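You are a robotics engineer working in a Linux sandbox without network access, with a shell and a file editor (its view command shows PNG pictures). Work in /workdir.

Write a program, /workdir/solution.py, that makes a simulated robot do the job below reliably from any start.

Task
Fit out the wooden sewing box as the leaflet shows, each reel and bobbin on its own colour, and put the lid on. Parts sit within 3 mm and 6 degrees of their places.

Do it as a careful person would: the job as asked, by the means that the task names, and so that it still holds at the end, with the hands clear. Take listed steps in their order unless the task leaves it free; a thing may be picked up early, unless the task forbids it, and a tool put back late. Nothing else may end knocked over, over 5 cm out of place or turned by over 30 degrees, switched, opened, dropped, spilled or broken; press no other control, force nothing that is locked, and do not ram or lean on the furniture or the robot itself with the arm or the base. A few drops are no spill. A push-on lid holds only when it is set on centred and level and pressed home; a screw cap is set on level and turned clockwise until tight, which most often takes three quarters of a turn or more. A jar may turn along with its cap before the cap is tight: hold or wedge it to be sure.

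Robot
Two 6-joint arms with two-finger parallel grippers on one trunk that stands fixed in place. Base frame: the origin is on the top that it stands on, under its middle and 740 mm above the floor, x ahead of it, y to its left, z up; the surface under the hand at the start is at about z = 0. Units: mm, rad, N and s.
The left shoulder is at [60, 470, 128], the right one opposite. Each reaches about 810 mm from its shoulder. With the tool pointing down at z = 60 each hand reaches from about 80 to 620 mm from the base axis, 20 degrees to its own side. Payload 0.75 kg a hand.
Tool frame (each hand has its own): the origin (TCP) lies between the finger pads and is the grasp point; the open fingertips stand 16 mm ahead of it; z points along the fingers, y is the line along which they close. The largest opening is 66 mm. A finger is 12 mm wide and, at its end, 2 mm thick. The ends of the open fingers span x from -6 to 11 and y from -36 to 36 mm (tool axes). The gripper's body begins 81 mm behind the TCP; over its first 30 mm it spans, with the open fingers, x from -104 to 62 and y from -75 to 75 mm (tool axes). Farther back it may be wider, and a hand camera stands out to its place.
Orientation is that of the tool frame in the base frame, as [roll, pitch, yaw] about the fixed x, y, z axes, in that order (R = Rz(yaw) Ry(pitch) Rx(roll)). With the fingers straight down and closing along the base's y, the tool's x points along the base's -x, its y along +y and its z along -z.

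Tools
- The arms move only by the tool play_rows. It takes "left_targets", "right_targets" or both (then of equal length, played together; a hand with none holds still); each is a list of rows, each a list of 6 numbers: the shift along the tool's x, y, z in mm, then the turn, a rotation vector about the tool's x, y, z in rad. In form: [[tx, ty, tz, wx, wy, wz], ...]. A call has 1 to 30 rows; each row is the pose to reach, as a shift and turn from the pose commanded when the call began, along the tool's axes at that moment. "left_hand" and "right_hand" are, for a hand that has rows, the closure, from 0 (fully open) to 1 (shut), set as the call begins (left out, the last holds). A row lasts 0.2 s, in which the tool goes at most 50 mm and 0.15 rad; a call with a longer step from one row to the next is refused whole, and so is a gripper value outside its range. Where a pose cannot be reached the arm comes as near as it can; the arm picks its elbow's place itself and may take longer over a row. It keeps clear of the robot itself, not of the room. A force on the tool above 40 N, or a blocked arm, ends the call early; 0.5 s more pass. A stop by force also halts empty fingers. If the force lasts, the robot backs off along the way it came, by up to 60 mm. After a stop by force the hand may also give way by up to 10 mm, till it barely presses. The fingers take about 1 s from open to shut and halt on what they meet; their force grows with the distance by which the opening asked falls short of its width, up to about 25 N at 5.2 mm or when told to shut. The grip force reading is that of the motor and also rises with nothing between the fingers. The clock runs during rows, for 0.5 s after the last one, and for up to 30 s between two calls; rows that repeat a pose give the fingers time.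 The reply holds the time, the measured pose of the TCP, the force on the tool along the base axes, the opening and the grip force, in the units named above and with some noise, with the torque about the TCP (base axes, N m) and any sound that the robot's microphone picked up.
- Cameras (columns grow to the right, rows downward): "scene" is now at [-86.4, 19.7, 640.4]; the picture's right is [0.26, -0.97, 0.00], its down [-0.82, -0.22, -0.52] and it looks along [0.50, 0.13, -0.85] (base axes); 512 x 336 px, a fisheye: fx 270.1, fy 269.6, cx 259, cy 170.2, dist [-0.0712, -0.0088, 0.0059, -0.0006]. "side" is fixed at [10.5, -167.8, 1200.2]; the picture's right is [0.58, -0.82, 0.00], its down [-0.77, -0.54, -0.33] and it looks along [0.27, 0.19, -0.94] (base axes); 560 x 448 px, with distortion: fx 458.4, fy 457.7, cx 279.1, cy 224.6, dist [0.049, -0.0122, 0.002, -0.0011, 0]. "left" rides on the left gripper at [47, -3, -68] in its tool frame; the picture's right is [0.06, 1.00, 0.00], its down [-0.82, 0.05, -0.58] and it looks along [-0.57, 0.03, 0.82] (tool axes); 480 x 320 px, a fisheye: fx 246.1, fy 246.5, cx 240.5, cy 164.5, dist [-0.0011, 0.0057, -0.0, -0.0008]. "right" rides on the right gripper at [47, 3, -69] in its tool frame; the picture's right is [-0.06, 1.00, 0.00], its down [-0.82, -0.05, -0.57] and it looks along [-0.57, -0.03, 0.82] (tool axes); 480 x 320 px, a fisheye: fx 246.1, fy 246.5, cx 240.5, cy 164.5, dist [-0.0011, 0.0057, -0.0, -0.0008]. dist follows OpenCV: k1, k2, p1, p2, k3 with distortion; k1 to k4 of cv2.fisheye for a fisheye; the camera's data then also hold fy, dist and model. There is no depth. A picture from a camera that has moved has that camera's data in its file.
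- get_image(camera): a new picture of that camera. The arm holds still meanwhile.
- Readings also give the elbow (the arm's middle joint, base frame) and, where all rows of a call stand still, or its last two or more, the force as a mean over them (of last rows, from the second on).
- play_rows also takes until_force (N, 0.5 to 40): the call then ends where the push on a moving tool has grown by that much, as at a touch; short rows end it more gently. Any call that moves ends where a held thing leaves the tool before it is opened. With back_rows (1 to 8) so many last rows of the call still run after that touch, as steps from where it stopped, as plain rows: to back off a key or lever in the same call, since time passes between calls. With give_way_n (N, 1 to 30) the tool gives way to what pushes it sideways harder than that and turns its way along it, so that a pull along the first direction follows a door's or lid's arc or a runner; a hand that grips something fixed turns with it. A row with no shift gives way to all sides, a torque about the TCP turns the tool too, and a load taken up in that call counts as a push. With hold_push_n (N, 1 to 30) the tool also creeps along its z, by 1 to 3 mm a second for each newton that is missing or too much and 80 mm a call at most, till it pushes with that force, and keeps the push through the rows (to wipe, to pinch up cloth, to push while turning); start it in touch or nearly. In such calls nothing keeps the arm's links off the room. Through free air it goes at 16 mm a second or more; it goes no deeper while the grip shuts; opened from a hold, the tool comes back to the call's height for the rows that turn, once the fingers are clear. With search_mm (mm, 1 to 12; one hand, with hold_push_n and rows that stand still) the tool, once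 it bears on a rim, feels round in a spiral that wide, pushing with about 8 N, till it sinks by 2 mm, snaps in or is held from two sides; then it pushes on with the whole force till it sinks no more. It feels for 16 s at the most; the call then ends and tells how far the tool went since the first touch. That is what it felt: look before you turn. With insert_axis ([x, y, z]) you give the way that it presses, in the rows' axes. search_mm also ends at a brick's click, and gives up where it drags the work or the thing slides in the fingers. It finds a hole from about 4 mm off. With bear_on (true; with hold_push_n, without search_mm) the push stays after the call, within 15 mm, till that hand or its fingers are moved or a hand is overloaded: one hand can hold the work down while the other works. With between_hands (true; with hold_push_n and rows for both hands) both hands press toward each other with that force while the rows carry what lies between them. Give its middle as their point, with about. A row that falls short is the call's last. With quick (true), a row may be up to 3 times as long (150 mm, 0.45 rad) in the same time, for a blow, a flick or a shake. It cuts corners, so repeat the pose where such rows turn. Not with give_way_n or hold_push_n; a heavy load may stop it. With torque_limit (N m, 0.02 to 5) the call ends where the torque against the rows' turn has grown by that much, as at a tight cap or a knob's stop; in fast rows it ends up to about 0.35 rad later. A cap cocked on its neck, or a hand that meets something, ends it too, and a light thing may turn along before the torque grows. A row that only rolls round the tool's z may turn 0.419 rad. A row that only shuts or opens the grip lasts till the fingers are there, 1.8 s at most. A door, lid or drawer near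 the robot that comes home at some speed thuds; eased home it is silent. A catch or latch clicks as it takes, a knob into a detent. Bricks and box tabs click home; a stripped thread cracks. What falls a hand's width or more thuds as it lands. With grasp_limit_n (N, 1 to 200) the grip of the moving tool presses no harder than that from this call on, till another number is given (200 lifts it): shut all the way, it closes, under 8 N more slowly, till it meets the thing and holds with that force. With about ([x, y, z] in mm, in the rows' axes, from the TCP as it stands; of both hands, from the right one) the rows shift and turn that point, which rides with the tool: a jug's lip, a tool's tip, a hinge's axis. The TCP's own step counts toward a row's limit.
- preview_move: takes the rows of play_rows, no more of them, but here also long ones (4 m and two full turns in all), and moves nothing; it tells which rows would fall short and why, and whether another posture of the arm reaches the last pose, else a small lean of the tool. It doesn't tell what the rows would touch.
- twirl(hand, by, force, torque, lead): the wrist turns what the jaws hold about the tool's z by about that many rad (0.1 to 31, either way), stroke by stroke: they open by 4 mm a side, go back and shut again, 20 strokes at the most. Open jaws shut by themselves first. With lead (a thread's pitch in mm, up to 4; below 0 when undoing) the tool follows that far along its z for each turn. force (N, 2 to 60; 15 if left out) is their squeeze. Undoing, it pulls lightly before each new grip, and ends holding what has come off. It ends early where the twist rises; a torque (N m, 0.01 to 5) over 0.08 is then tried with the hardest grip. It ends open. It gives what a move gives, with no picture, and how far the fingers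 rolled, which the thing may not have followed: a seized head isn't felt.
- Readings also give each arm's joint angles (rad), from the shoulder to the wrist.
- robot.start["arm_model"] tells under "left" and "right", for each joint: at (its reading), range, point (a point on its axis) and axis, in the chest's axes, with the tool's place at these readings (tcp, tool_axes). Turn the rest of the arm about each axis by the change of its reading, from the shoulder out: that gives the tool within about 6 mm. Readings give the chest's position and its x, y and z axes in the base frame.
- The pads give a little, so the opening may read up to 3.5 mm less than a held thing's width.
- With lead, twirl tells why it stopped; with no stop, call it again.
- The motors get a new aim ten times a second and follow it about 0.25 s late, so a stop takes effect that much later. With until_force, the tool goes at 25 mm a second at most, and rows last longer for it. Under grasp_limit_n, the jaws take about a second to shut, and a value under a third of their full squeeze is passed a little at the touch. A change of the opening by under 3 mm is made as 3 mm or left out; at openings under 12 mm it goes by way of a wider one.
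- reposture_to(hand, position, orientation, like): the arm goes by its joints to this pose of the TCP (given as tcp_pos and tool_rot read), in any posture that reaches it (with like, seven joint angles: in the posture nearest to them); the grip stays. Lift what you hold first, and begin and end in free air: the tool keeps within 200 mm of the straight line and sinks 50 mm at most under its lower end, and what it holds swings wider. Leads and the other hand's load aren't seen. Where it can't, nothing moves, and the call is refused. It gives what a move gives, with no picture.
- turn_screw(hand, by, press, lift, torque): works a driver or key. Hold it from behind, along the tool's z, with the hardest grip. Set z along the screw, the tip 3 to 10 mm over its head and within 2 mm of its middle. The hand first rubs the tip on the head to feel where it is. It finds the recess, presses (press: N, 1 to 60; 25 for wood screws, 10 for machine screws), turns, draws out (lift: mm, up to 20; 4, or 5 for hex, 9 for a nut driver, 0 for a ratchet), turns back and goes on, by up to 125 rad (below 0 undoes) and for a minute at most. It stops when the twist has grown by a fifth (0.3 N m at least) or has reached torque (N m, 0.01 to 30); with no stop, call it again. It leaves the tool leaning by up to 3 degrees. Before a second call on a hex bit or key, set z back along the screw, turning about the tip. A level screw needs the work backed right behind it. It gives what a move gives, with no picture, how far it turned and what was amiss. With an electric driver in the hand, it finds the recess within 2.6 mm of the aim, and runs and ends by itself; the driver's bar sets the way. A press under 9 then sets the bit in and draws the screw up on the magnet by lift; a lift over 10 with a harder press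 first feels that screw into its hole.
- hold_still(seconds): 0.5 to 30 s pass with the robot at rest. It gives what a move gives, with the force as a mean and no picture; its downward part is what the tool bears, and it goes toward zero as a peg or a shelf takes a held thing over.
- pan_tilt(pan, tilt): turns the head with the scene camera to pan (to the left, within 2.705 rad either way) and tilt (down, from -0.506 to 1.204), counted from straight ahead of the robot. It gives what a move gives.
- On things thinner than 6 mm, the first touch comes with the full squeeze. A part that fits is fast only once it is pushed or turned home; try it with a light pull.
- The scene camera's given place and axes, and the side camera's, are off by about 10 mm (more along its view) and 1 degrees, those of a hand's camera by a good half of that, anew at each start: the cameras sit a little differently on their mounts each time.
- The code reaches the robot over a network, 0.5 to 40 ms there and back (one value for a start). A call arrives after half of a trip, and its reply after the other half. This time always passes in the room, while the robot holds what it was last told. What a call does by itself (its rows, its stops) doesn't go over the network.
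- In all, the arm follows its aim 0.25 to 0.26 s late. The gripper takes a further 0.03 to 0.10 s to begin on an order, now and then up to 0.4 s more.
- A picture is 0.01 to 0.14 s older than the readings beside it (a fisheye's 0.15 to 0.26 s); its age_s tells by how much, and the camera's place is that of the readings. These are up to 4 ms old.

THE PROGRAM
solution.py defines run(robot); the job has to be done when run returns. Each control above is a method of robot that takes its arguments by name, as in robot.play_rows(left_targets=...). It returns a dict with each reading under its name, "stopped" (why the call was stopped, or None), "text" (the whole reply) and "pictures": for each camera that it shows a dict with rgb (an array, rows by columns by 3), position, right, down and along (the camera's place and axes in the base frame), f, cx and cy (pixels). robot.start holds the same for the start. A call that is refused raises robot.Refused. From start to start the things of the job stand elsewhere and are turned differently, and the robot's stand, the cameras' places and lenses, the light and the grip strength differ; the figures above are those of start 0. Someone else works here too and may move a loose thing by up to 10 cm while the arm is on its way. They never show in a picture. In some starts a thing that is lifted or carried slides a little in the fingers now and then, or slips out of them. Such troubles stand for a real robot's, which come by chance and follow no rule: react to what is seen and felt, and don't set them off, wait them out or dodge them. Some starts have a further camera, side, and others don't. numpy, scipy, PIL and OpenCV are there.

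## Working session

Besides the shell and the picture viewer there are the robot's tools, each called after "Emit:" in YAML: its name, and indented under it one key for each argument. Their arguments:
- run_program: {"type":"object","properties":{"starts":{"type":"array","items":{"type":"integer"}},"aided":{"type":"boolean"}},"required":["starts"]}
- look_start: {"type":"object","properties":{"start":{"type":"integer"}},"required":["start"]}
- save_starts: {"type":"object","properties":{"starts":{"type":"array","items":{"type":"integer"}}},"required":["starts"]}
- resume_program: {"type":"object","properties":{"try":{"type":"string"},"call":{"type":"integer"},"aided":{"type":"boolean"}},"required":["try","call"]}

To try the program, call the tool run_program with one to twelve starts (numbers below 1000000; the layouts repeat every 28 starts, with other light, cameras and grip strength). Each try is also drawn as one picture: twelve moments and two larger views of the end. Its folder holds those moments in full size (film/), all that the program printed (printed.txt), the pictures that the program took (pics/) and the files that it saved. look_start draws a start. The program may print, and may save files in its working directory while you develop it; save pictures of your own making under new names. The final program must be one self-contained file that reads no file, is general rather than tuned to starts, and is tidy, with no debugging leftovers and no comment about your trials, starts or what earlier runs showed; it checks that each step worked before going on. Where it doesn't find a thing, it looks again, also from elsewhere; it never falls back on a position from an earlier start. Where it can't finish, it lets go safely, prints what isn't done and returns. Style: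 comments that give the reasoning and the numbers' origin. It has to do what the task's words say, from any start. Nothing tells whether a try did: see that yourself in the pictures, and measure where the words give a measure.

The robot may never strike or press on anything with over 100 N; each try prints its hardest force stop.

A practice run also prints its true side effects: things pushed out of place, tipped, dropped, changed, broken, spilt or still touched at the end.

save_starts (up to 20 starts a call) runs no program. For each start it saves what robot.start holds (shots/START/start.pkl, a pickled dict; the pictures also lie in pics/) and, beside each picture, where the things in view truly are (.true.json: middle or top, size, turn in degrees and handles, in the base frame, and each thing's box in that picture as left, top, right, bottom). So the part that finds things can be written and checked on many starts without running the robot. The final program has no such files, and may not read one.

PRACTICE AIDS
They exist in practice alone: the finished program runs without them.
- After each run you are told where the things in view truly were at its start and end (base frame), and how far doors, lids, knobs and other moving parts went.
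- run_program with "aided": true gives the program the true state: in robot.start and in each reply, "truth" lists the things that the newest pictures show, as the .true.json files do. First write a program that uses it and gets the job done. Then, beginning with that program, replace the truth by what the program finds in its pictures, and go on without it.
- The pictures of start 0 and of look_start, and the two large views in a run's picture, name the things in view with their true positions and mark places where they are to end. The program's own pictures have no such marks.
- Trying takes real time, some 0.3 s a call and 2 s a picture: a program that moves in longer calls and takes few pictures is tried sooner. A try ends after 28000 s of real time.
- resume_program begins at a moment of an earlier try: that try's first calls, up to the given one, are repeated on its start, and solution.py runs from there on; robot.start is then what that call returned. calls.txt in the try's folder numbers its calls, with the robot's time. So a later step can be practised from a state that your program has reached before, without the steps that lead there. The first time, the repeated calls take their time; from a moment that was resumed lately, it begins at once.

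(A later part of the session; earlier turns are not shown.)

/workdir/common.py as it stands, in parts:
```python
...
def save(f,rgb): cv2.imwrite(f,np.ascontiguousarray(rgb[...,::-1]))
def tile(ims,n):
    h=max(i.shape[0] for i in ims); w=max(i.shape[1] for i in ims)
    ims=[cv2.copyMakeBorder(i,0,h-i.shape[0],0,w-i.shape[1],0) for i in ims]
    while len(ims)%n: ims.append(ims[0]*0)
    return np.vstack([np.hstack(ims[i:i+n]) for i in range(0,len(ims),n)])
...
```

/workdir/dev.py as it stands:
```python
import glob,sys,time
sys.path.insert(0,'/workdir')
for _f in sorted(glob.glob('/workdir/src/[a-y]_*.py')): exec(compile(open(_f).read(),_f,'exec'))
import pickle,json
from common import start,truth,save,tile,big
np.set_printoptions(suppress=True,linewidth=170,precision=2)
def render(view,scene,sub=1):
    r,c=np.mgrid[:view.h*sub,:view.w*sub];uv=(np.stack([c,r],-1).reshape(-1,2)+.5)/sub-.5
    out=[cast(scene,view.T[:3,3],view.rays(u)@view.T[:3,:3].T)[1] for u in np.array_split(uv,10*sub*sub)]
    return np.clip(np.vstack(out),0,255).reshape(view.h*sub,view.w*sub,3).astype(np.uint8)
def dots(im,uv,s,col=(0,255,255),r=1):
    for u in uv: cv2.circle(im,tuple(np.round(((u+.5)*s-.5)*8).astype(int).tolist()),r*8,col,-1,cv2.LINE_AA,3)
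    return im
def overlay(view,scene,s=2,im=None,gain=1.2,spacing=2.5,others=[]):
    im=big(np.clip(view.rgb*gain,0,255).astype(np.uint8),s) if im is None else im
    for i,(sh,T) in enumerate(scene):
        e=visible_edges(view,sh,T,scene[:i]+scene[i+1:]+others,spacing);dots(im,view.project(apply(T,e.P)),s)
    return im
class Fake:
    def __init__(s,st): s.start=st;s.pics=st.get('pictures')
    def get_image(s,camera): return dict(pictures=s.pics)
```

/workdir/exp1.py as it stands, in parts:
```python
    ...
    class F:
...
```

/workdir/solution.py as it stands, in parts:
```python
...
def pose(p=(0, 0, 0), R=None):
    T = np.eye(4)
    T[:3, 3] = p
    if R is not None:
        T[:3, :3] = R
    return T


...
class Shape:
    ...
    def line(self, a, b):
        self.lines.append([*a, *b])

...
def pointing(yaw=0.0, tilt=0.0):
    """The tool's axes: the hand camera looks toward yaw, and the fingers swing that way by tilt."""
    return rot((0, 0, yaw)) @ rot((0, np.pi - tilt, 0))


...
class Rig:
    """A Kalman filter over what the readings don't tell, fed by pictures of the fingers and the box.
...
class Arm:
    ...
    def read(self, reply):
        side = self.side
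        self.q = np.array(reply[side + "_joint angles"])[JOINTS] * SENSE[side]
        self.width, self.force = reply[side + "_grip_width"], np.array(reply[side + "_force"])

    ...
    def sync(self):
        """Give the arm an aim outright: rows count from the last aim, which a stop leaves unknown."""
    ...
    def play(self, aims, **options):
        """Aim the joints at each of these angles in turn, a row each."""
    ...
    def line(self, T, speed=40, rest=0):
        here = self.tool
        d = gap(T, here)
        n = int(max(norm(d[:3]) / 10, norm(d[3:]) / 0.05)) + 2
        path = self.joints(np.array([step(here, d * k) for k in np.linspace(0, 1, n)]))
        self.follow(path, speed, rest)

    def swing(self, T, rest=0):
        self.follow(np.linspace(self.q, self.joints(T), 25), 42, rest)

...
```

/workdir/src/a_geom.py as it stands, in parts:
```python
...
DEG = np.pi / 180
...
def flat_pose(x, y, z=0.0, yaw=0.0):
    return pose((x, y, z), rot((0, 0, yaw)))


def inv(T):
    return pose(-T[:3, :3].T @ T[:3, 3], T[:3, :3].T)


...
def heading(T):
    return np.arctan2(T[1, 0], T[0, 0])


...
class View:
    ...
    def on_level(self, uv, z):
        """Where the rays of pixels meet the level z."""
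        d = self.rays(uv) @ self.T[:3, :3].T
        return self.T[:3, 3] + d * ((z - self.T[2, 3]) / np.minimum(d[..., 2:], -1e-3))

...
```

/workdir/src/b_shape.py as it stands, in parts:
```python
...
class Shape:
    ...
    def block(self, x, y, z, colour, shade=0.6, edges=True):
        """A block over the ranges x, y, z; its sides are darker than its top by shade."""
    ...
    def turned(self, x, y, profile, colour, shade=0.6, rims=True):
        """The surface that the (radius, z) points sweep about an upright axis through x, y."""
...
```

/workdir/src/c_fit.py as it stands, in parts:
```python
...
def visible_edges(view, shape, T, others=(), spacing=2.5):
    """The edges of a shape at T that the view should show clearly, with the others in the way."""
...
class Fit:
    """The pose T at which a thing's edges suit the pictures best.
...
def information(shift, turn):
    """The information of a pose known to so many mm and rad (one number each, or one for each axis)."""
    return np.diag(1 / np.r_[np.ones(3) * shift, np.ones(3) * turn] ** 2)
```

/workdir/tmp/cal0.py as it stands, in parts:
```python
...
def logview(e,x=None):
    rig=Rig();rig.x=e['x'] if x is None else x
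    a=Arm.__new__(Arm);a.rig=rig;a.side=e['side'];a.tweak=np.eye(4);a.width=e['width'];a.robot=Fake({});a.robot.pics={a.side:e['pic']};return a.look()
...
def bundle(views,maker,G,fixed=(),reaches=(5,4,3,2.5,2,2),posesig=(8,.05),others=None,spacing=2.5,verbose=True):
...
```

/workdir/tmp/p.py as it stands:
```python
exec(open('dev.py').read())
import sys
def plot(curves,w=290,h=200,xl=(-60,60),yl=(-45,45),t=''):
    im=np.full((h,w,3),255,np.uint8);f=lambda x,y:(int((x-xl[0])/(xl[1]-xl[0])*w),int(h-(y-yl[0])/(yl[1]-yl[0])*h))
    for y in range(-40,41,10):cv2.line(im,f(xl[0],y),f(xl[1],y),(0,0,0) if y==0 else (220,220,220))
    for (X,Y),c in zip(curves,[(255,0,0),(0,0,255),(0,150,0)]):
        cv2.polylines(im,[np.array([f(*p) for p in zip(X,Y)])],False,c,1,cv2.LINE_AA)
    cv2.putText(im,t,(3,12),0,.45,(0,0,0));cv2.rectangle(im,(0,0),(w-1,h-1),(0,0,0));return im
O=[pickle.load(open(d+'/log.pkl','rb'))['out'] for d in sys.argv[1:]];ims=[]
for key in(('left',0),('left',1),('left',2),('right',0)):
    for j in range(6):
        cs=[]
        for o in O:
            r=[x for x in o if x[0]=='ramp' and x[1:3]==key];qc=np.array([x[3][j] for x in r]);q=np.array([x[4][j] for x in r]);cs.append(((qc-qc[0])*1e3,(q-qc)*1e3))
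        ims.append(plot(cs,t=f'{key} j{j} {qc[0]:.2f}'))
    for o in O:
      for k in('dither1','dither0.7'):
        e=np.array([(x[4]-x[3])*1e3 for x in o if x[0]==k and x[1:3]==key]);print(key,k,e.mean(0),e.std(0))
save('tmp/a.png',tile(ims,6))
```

```bash
cd /workdir && cat > tmp/t.py <<'E'
from dev import *
D=pickle.load(open('runs/014_start0/log.pkl','rb'));F=D['fine']
for i in (2,3,4,8,13,15):
    print('seq',i)
    b=F[7*i][0]
    for q0,d,aim,q1 in F[7*i:7*i+7]: print('want',np.round((q0[3:5]+d-b[3:5])*1e3),'aim',np.round((aim-b)[3:5]*1e3),'q',np.round((q1-b)*1e3))
E
./py tmp/t.py
```

```text
seq 2
want [-9. -0.] aim [-11.  -1.] q [ 0.  2.  3. -9.  0. -5.]
want [-9. -4.] aim [-11.  -5.] q [  0.   2.   7. -10.  -7.  -5.]
want [-9. -7.] aim [-11.  -5.] q [  0.   2.   8. -10.  -7.  -5.]
want [-9. -8.] aim [-11.  -6.] q [  0.   2.   8. -10.  -7.  -5.]
want [-9. -8.] aim [-11.  -8.] q [  0.   2.   8. -12.  -7.  -5.]
want [-9. -8.] aim [-8. -9.] q [  2.   4.  10.  -9. -10.  -5.]
want [-14. -11.] aim [-15.  -9.] q [  0.   4.  10. -10. -10.  -5.]
seq 3
want [-4. -0.] aim [-9.  1.] q [0. 0. 0. 0. 0. 0.]
want [-4. -0.] aim [-13.   1.] q [  0.   0.   0. -11.   3.   0.]
want [-4. -0.] aim [-3. -2.] q [ 0.  0. -2. -9.  3.  0.]
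want [-4.  2.] aim [ 2. -3.] q [ 0.  0. -2.  3.  3.  0.]
want [-4.  2.] aim [-5. -4.] q [ 0.  0. -2. -2. -4.  0.]
want [-4.  2.] aim [-7.  4.] q [ 0.  0. 11. -6. -9.  0.]
want [ -4. -11.] aim [ -3. -13.] q [  0.   1.   9.  -6. -12.   0.]
seq 4
want [7. 2.] aim [8. 4.] q [2. 1. 0. 7. 0. 0.]
want [3. 2.] aim [1. 6.] q [2. 1. 0. 7. 2. 0.]
want [2. 2.] aim [-3.  6.] q [2. 3. 0. 5. 4. 0.]
want [2. 2.] aim [-6. -1.] q [ 2.  3.  0. -2.  2.  5.]
want [3. 2.] aim [ 4. -1.] q [2. 3. 0. 0. 0. 5.]
want [3. 2.] aim [6. 4.] q [2. 3. 0. 7. 2. 5.]
want [2. 2.] aim [1. 4.] q [2. 5. 0. 7. 2. 3.]
seq 8
want [14.  3.] aim [15.  5.] q [-2. -2.  3. 16. -1.  0.]
want [18. -1.] aim [17.  5.] q [-4. -2.  5. 16. -1.  0.]
want [22. -3.] aim [24. -6.] q [-4. -2.  5. 23.  0.  4.]
want [22. -3.] aim [24. -9.] q [-4. -4.  5. 23.  0.  4.]
want [22. -3.] aim [ 24. -12.] q [-7. -4.  5. 28. -8.  0.]
want [29. -3.] aim [25. -1.] q [-7. -4.  5. 28. -8.  0.]
want [29. -3.] aim [26.  4.] q [-7. -5.  7. 28. -8.  0.]
seq 13
want [ 5. 13.] aim [ 6. 14.] q [0. 0. 0. 3. 7. 4.]
want [ 5. 13.] aim [ 8. 20.] q [ 0.  0.  0.  7. 14.  4.]
want [ 5. 13.] aim [ 3. 10.] q [ 0.  0.  0.  3. 11.  4.]
want [ 5. 13.] aim [ 6. 14.] q [ 0.  0.  0.  3. 11.  4.]
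want [ 5. 13.] aim [ 8. 16.] q [ 0.  0.  2.  3. 11.  4.]
want [ 5. 10.] aim [10.  8.] q [ 0.  2.  2. 10.  7.  0.]
want [ 5. 10.] aim [ 3. 12.] q [0. 2. 2. 5. 7. 0.]
seq 15
want [5. 2.] aim [ 6. 13.] q [0. 0. 2. 6. 5. 0.]
want [ 4. -0.] aim [ 3. -3.] q [2. 2. 2. 6. 0. 4.]
want [-1. -0.] aim [-4. -3.] q [ 2.  2.  2. -1. -5.  4.]
want [-1. -0.] aim [-4.  2.] q [ 2.  2.  2. -3. -5.  4.]
want [-0. -0.] aim [1. 6.] q [ 2.  2.  2.  6. -2.  4.]
want [-1. -0.] aim [-2.  8.] q [2. 2. 2. 4. 2. 4.]
want [-1. -0.] aim [-7. -2.] q [ 2.  2.  4. -3. -7.  0.]
```

```bash
cd /workdir && ls runs/006* runs/007*; tail -22 runs/007_start*/solution.py | head -24; cat tmp/p2.py; head -c 1500 runs/007_start*/printed.txt | head -30
```

```text
runs/006_start0:
calls.txt
film
film.png
log.pkl
pics
printed.txt
solution.py

runs/006_start13:
calls.txt
film
film.png
log.pkl
pics
printed.txt
solution.py

runs/007_start0:
calls.txt
film
film.png
log.pkl
pics
printed.txt
solution.py

runs/007_start28:
calls.txt
film
film.png
log.pkl
pics
printed.txt
solution.py

runs/007_start56:
calls.txt
film
film.png
log.pkl
pics
printed.txt
solution.py

runs/007_start84:
calls.txt
film
film.png
log.pkl
pics
printed.txt
solution.py
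exec(open('tmp/p.py').read().split('O=[')[0]);ims=[]
for d in sys.argv[1:]:
    o=pickle.load(open(d+'/log.pkl','rb'))['out']
    for j in range(6):
        cs=[]
        for tag in('fine','mid'):
            r=[x for x in o if x[0]==tag];qc=np.array([x[1][j] for x in r]);q=np.array([x[2][j] for x in r]);cs.append(((qc-o[0][1][j])*1e3,(q-o[0][1][j])*1e3))
        ims.append(plot(cs,290,260,(-2,48),(-10,60),t=f'j{j}'))
save('tmp/a.png',tile(ims,6))
==> runs/007_start0/printed.txt <==
1798230980.012095

==> runs/007_start28/printed.txt <==
1798230976.2114902

==> runs/007_start56/printed.txt <==
1798230977.114386

==> runs/007_start84/printed.txt <==
1798230977.3723376tail: option used in invalid context -- 2
```

```bash
cd /workdir && cat > exp2.py <<'E'
import pickle
np.set_printoptions(suppress=True,linewidth=170,precision=1)
def run(robot):
    rig=Rig();L=Arm(robot,rig,'left');L.sync();OUT=[]
    L.swing(pose((330,130,140),pointing(-.8)),rest=2)
    def rec(tag): OUT.append((tag,L.aim.copy(),L.q.copy(),L.force.copy()))
    def still(n,tag):
        for i in range(n): L.play([L.aim]);rec(tag)
    still(15,'still')
    for i in range(8): L.read(robot.hold_still(seconds=.7));rec('hold')
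    for j in(4,3,0,5,2,1):
        for sg,n in((1,25),(-1,35)):
            for i in range(n): a=L.aim.copy();a[j]+=sg*(.001 if j!=1 else .002);L.play([a]);rec(f'ramp{j}')
    still(15,'still')
    pickle.dump(OUT,open('log.pkl','wb'))
E
cat src/[a-y]_*.py exp2.py > solution.py
cat > tmp/plot.py <<'E'
import numpy as np,cv2
COLS=[(255,0,0),(0,160,0),(0,0,255),(200,140,0),(180,0,180),(0,160,170),(0,0,0)]
def plot(cs,w,h,xr=None,yr=None,t='',pts=False,grid=None):
    im=np.full((h,w,3),255,np.uint8);X=np.concatenate([c[0] for c in cs]);Y=np.concatenate([c[1] for c in cs])
    xr=xr or (X.min(),X.max()+1e-9);yr=yr or (Y.min()-1e-9,Y.max()+1e-9)
    f=lambda x,y:np.c_[(np.array(x)-xr[0])/(xr[1]-xr[0])*(w-1),(yr[1]-np.array(y))/(yr[1]-yr[0])*(h-1)].round().astype(np.int32)
    if grid:
        for y in np.arange(np.ceil(yr[0]/grid)*grid,yr[1],grid): p=f([xr[0],xr[1]],[y,y]);cv2.line(im,tuple(p[0].tolist()),tuple(p[1].tolist()),(225,)*3 if y else (150,)*3)
    for i,c in enumerate(cs):
        col=c[2] if len(c)>2 else COLS[i%7]
        if pts:
            for p in f(c[0],c[1]): cv2.circle(im,tuple(p.tolist()),2,col,-1)
        else: cv2.polylines(im,[f(c[0],c[1])],False,col,1,cv2.LINE_AA)
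    cv2.putText(im,f'{t} y {yr[0]:.3g}..{yr[1]:.3g}',(3,12),0,.4,(0,0,0));cv2.rectangle(im,(0,0),(w-1,h-1),(0,0,0));return im
E
```

```text
(no output)
```

Emit:
run_program:
  starts: [0]
  aided: true

```text
start 0: the program ran to its end; ended at 300 s after 400 calls; force stops 0; side effects: none; picture: runs/015_start0/film.png
truly, at the start (base frame, mm): wooden sewing box middle [238.0, 85.0, 34.0], turned -5.0 degrees; long divider middle [296.0, -140.0, 30.0], turned -13.0 degrees; short divider middle [303.0, -109.0, 30.0], turned -13.0 degrees; short divider middle [310.0, -78.0, 30.0], turned -13.0 degrees; red cotton reel middle [151.0, 360.0, 22.0], turned -7.0 degrees; red plastic bobbin middle [354.0, 265.0, 21.0], turned -90.0 degrees; blue cotton reel middle [444.0, 389.0, 30.0], turned 32.0 degrees; blue plastic bobbin middle [354.0, 445.0, 21.0], turned -90.0 degrees; green cotton reel middle [229.0, 552.0, 22.0], turned -65.0 degrees; green plastic bobbin middle [354.0, 385.0, 21.0], turned -90.0 degrees; yellow cotton reel middle [560.0, 431.0, 22.0], turned 176.0 degrees; yellow plastic bobbin middle [354.0, 325.0, 21.0], turned -90.0 degrees; pincushion middle [282.0, 443.0, 26.0], turned -90.0 degrees; round tape measure middle [471.0, -34.0, 11.0], turned 32.0 degrees; silver thimble middle [292.0, 556.0, 11.0], turned -156.0 degrees; needle case middle [440.0, 257.0, 33.0], turned 51.0 degrees
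truly, at the end (base frame, mm): wooden sewing box middle [238.0, 85.0, 34.0], turned -5.0 degrees; long divider middle [296.0, -140.0, 30.0], turned -13.0 degrees; short divider middle [303.0, -109.0, 30.0], turned -13.0 degrees; short divider middle [310.0, -78.0, 30.0], turned -13.0 degrees; red cotton reel middle [151.0, 360.0, 22.0], turned -7.0 degrees; red plastic bobbin middle [354.0, 265.0, 21.0], turned -90.0 degrees; blue cotton reel middle [444.0, 389.0, 30.0], turned 32.0 degrees; blue plastic bobbin middle [354.0, 445.0, 21.0], turned -90.0 degrees; green cotton reel middle [229.0, 552.0, 22.0], turned -65.0 degrees; green plastic bobbin middle [354.0, 385.0, 21.0], turned -90.0 degrees; yellow cotton reel middle [560.0, 431.0, 22.0], turned 176.0 degrees; yellow plastic bobbin middle [354.0, 325.0, 21.0], turned -90.0 degrees; pincushion middle [282.0, 443.0, 26.0], turned -90.0 degrees; round tape measure middle [471.0, -34.0, 11.0], turned 32.0 degrees; silver thimble middle [292.0, 556.0, 11.0], turned -156.0 degrees; needle case middle [440.0, 257.0, 33.0], turned 51.0 degrees
```

```bash
cd /workdir && cat > tmp/t.py <<'E'
from dev import *
from tmp.plot import *
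O=pickle.load(open('runs/015_start0/log.pkl','rb'));A=np.array([o[1] for o in O]);Q=np.array([o[2] for o in O]);t=np.arange(len(O))
save('tmp/a.png',tile([plot([(t,(A[:,j]-A[0,j])*1e3),(t,(Q[:,j]-A[0,j])*1e3,(0,0,255))],1300,150,t=f'j{j}',grid=5) for j in range(6)],1))
E
./py tmp/t.py
```

```text
(no output)
```

View /workdir/tmp/a.png

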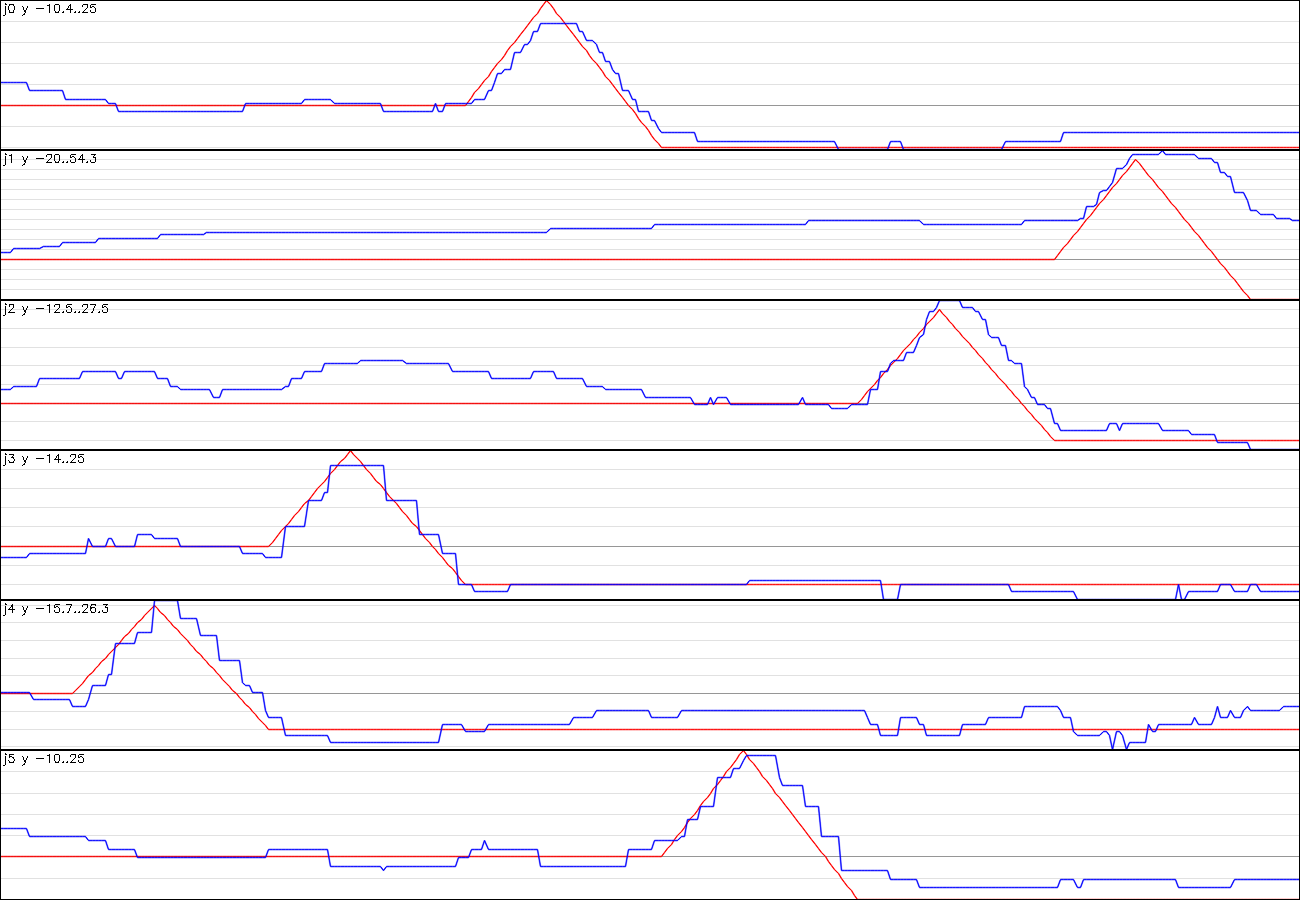

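```bash
cd /workdir && cat > tmp/t.py <<'E'
exec(open('tmp/cal0.py').read())
L=pickle.load(open('runs/014_start0/log.pkl','rb'))['log']
print([(i,e['tag']) for i,e in enumerate(L) if e['tag'] not in('box',)])
g=lambda e:np.clip(e['pic']['rgb'][::-1,::-1][70:]*1.2,0,255).astype(np.uint8)
R=[e for e in L if e['tag']=='rack'];Ld=[e for e in L if e['tag']=='lid']
save('tmp/a.png',tile([big(g(e),1.6) for e in (R[0],R[2],R[4],R[5],Ld[2],Ld[4])],2))
E
./py tmp/t.py
```

```text
[(0, 'finger'), (1, 'finger'), (8, 'board'), (9, 'board'), (10, 'leaflet'), (11, 'leaflet'), (12, 'leaflet'), (17, 'round tape measure'), (18, 'round tape measure'), (19, 'round tape measure'), (20, 'round tape measure'), (21, 'rack'), (22, 'rack'), (23, 'rack'), (24, 'rack'), (25, 'rack'), (26, 'rack'), (27, 'lid'), (28, 'lid'), (29, 'lid'), (30, 'lid'), (31, 'lid'), (32, 'leaflet')]
```

View /workdir/tmp/a.png

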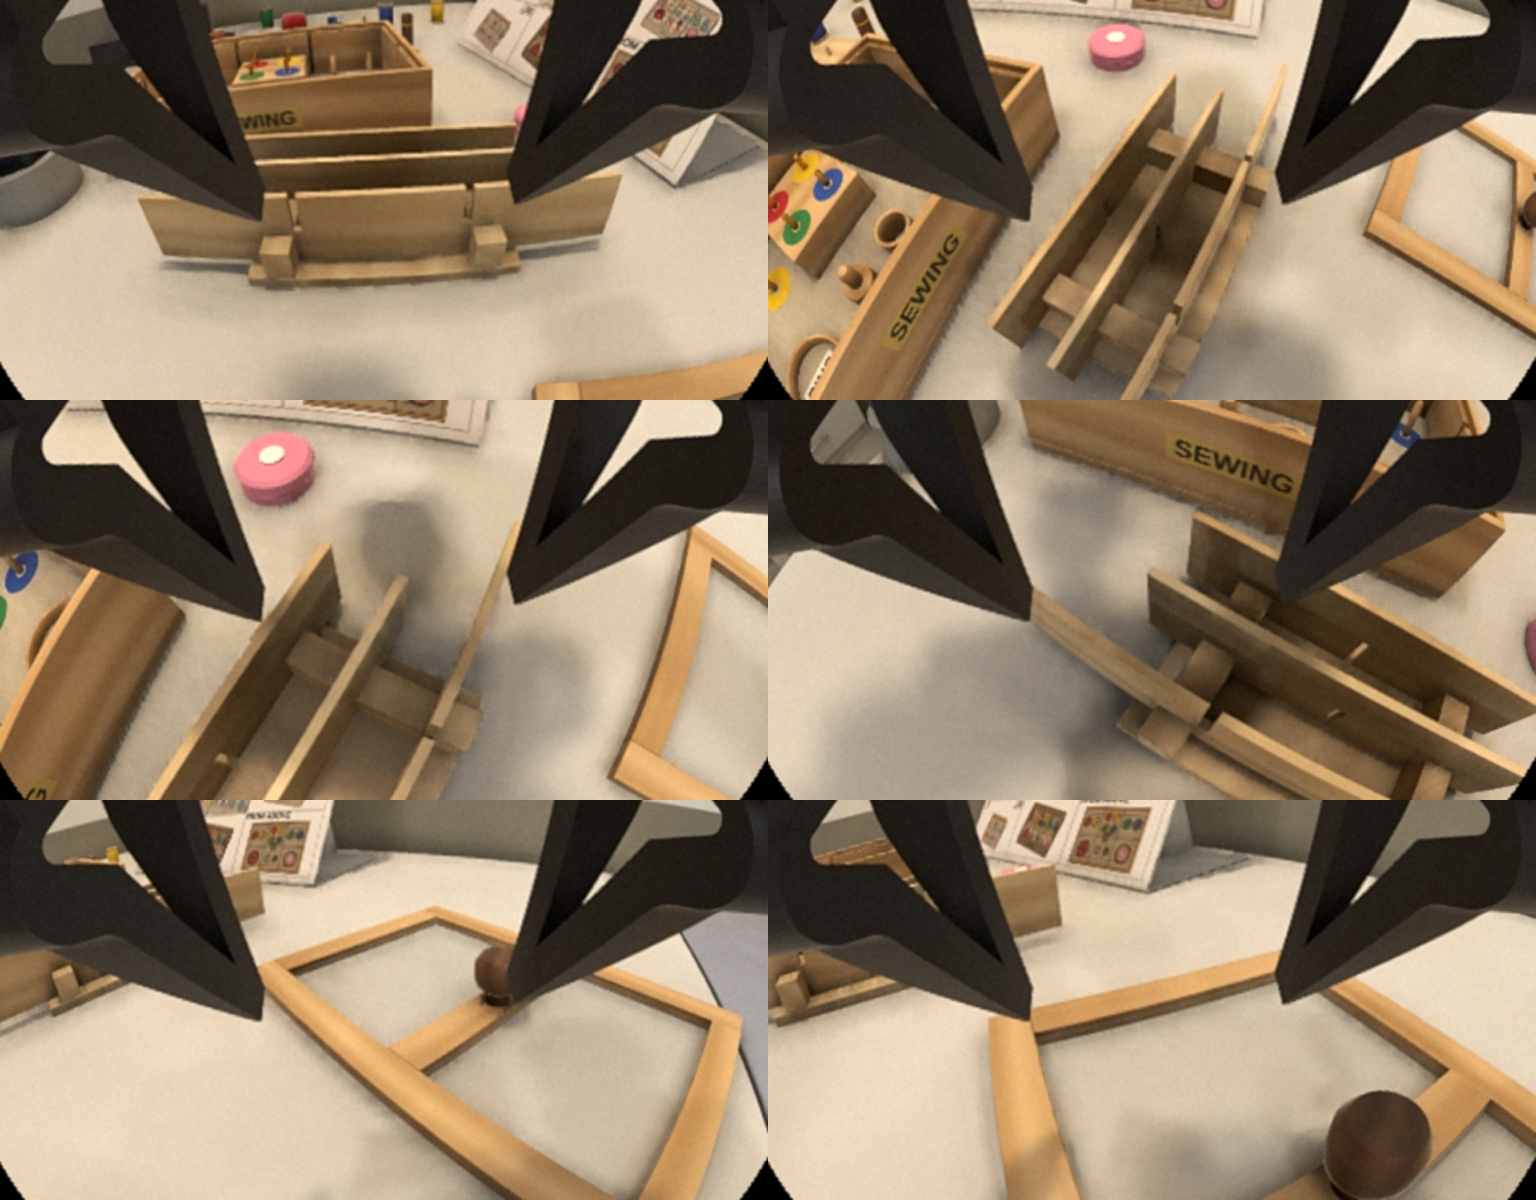

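```bash
cd /workdir && cat > tmp/p3.py <<'E'
exec(open('tmp/cal0.py').read())
L=pickle.load(open('runs/014_start0/log.pkl','rb'))['log'];X=L[-1]['x']
def alt(V,mk,g,T,fixed=(),pre=(20,14,10,6),sp=2.5):
    for it in range(3):
        sh=mk(g);f=Fit(lambda T:[visible_edges(v,sh,T,(),sp) for v in V],T,information((20,20,.01),(1e-4,1e-4,.2)),pre if it==0 else (4,2));T=f.T
        W=[copy.copy(v) for v in V]
        for w in W: w.T=inv(T)@w.T
        g=bundle(W,mk,g,fixed,(8,5,4) if it==0 else (3,2,2),(.3,.001),None,sp,it==2)
    print(T[:3,3],heading(T)/DEG,f.share);return g,T,W
def lid(g):
    g=O(g);s=Shape();C=(200,150,90)
    for k in(-1,1):
        s.block((-g.X,g.X),sorted((k*g.y,k*g.Y)),(0,g.H),C,.5);s.block(sorted((k*g.x,k*g.X)),(-g.y,g.y),(0,g.H),C,.5)
    s.block((-g.b,g.b),(-g.y,g.y),(0,g.H),C,.5)
    s.turned(0,0,[(g.rn,g.H),(g.rn,g.z0),(g.r1,g.z1),(g.r2,g.z2),(g.r3,g.z3),(g.r4,g.z4),(0,g.z5)],(75,45,28),.7);return s
V=[logview(e,X) for e in L if e['tag']=='lid']
v=V[0];save('tmp/b.png',v.rgb)
m=((v.smooth.max(2)<110)&v.free&(v.smooth[...,0]>1.3*v.smooth[...,2])).astype(np.uint8);n,lab,st,c=cv2.connectedComponentsWithStats(cv2.erode(m,np.ones((7,7))));p=v.on_level(c[1+st[1:,4].argmax()],25);print(p)
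g=dict(X=134,Y=90,x=117,y=73,H=7,b=11,rn=8,z0=13,r1=11,z1=17,r2=13,z2=25,r3=11,z3=32,r4=7,z4=35,z5=36)
best=max(((Fit(lambda T:[visible_edges(v,lid(g),T) for v in V[:2]],flat_pose(p[0],p[1],0,a*DEG),information((20,20,.01),(1e-4,1e-4,.2)),(16,10,6))) for a in range(0,180,10)),key=lambda f:f.share*f.count)
g,T,W=alt(V,lid,g,best.T,('z0','z1','z2','z3'),(6,4))
ims=[overlay(w,[(lid(g),np.eye(4))],2)[::-1,::-1][140:] for w in (W[2],W[4])]
def rack(g):
    g=O(g);s=Shape();C=(185,150,100)
    s.block((-g.X,g.X),(g.y0,g.y1),(0,g.H),C,.55)
    for x in(-g.cx,g.cx):
        for y in((g.a0,-32-g.s),(-32+g.s,-g.s),(g.s,32-g.s),(32+g.s,g.a1)): s.block((x-g.cw,x+g.cw),y,(g.H,g.ch),C,.55)
    for y in(0,32):
        s.block((-g.l,g.l),(y-g.t,y+g.t),(g.nz,g.top),C,.55)
        for k in(-1,1): s.block(sorted((k*g.n,k*g.l)),(y-g.t,y+g.t),(g.H,g.nz),C,.55)
    s.block((-g.L,g.L),(-32-g.t,-32+g.t),(g.H,g.mz),C,.55)
    for x in((-g.L,-44-g.m),(-44+g.m,44-g.m),(44+g.m,g.L)): s.block(x,(-32-g.t,-32+g.t),(g.mz,g.top),C,.55)
    return s
V=[logview(e,X) for e in L if e['tag']=='rack']
g=dict(X=62,y0=-46,y1=46,H=8,cx=48,cw=7,ch=26,a0=-44,a1=44,s=2.4,l=90,t=2,nz=30,top=52,n=2.3,L=134,mz=30,m=2.3)
g,T,W=alt(V,rack,g,flat_pose(303,-109,0,-13*DEG),('s',),(8,6,4))
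ims+=[overlay(w,[(rack(g),np.eye(4))],2)[::-1,::-1][140:] for w in (W[0],W[4])]
save('tmp/a.png',cv2.resize(tile(ims,2),None,fx=.8,fy=.8,interpolation=cv2.INTER_AREA))
E
./py tmp/p3.py
```

```text
[275.75 -97.09  25.  ]
{'X': 128.06, 'Y': 84.86, 'x': 107.34, 'y': 68.79, 'H': 9.74, 'b': 12.51, 'rn': 9.89, 'z0': 13.0, 'r1': 8.31, 'z1': 17.0, 'r2': 14.35, 'z2': 25.0, 'r3': 19.72, 'z3': 32.0, 'r4': 17.61, 'z4': 38.55, 'z5': 36.0} median 0.9 0.57
[269.19 -98.8    0.  ] 47.98737474459641 0.13192419825072887
{'X': 65.25, 'y0': -48.25, 'y1': 45.95, 'H': 6.5, 'cx': 54.96, 'cw': 7.91, 'ch': 24.75, 'a0': -47.88, 'a1': 44.0, 's': 2.4, 'l': 89.6, 't': 1.99, 'nz': 28.55, 'top': 49.81, 'n': 2.49, 'L': 133.26, 'mz': 27.86, 'm': 2.23} median 0.15 0.94
[ 302.48 -111.91   -0.02] -13.745738076106775 0.7431734317343174
```

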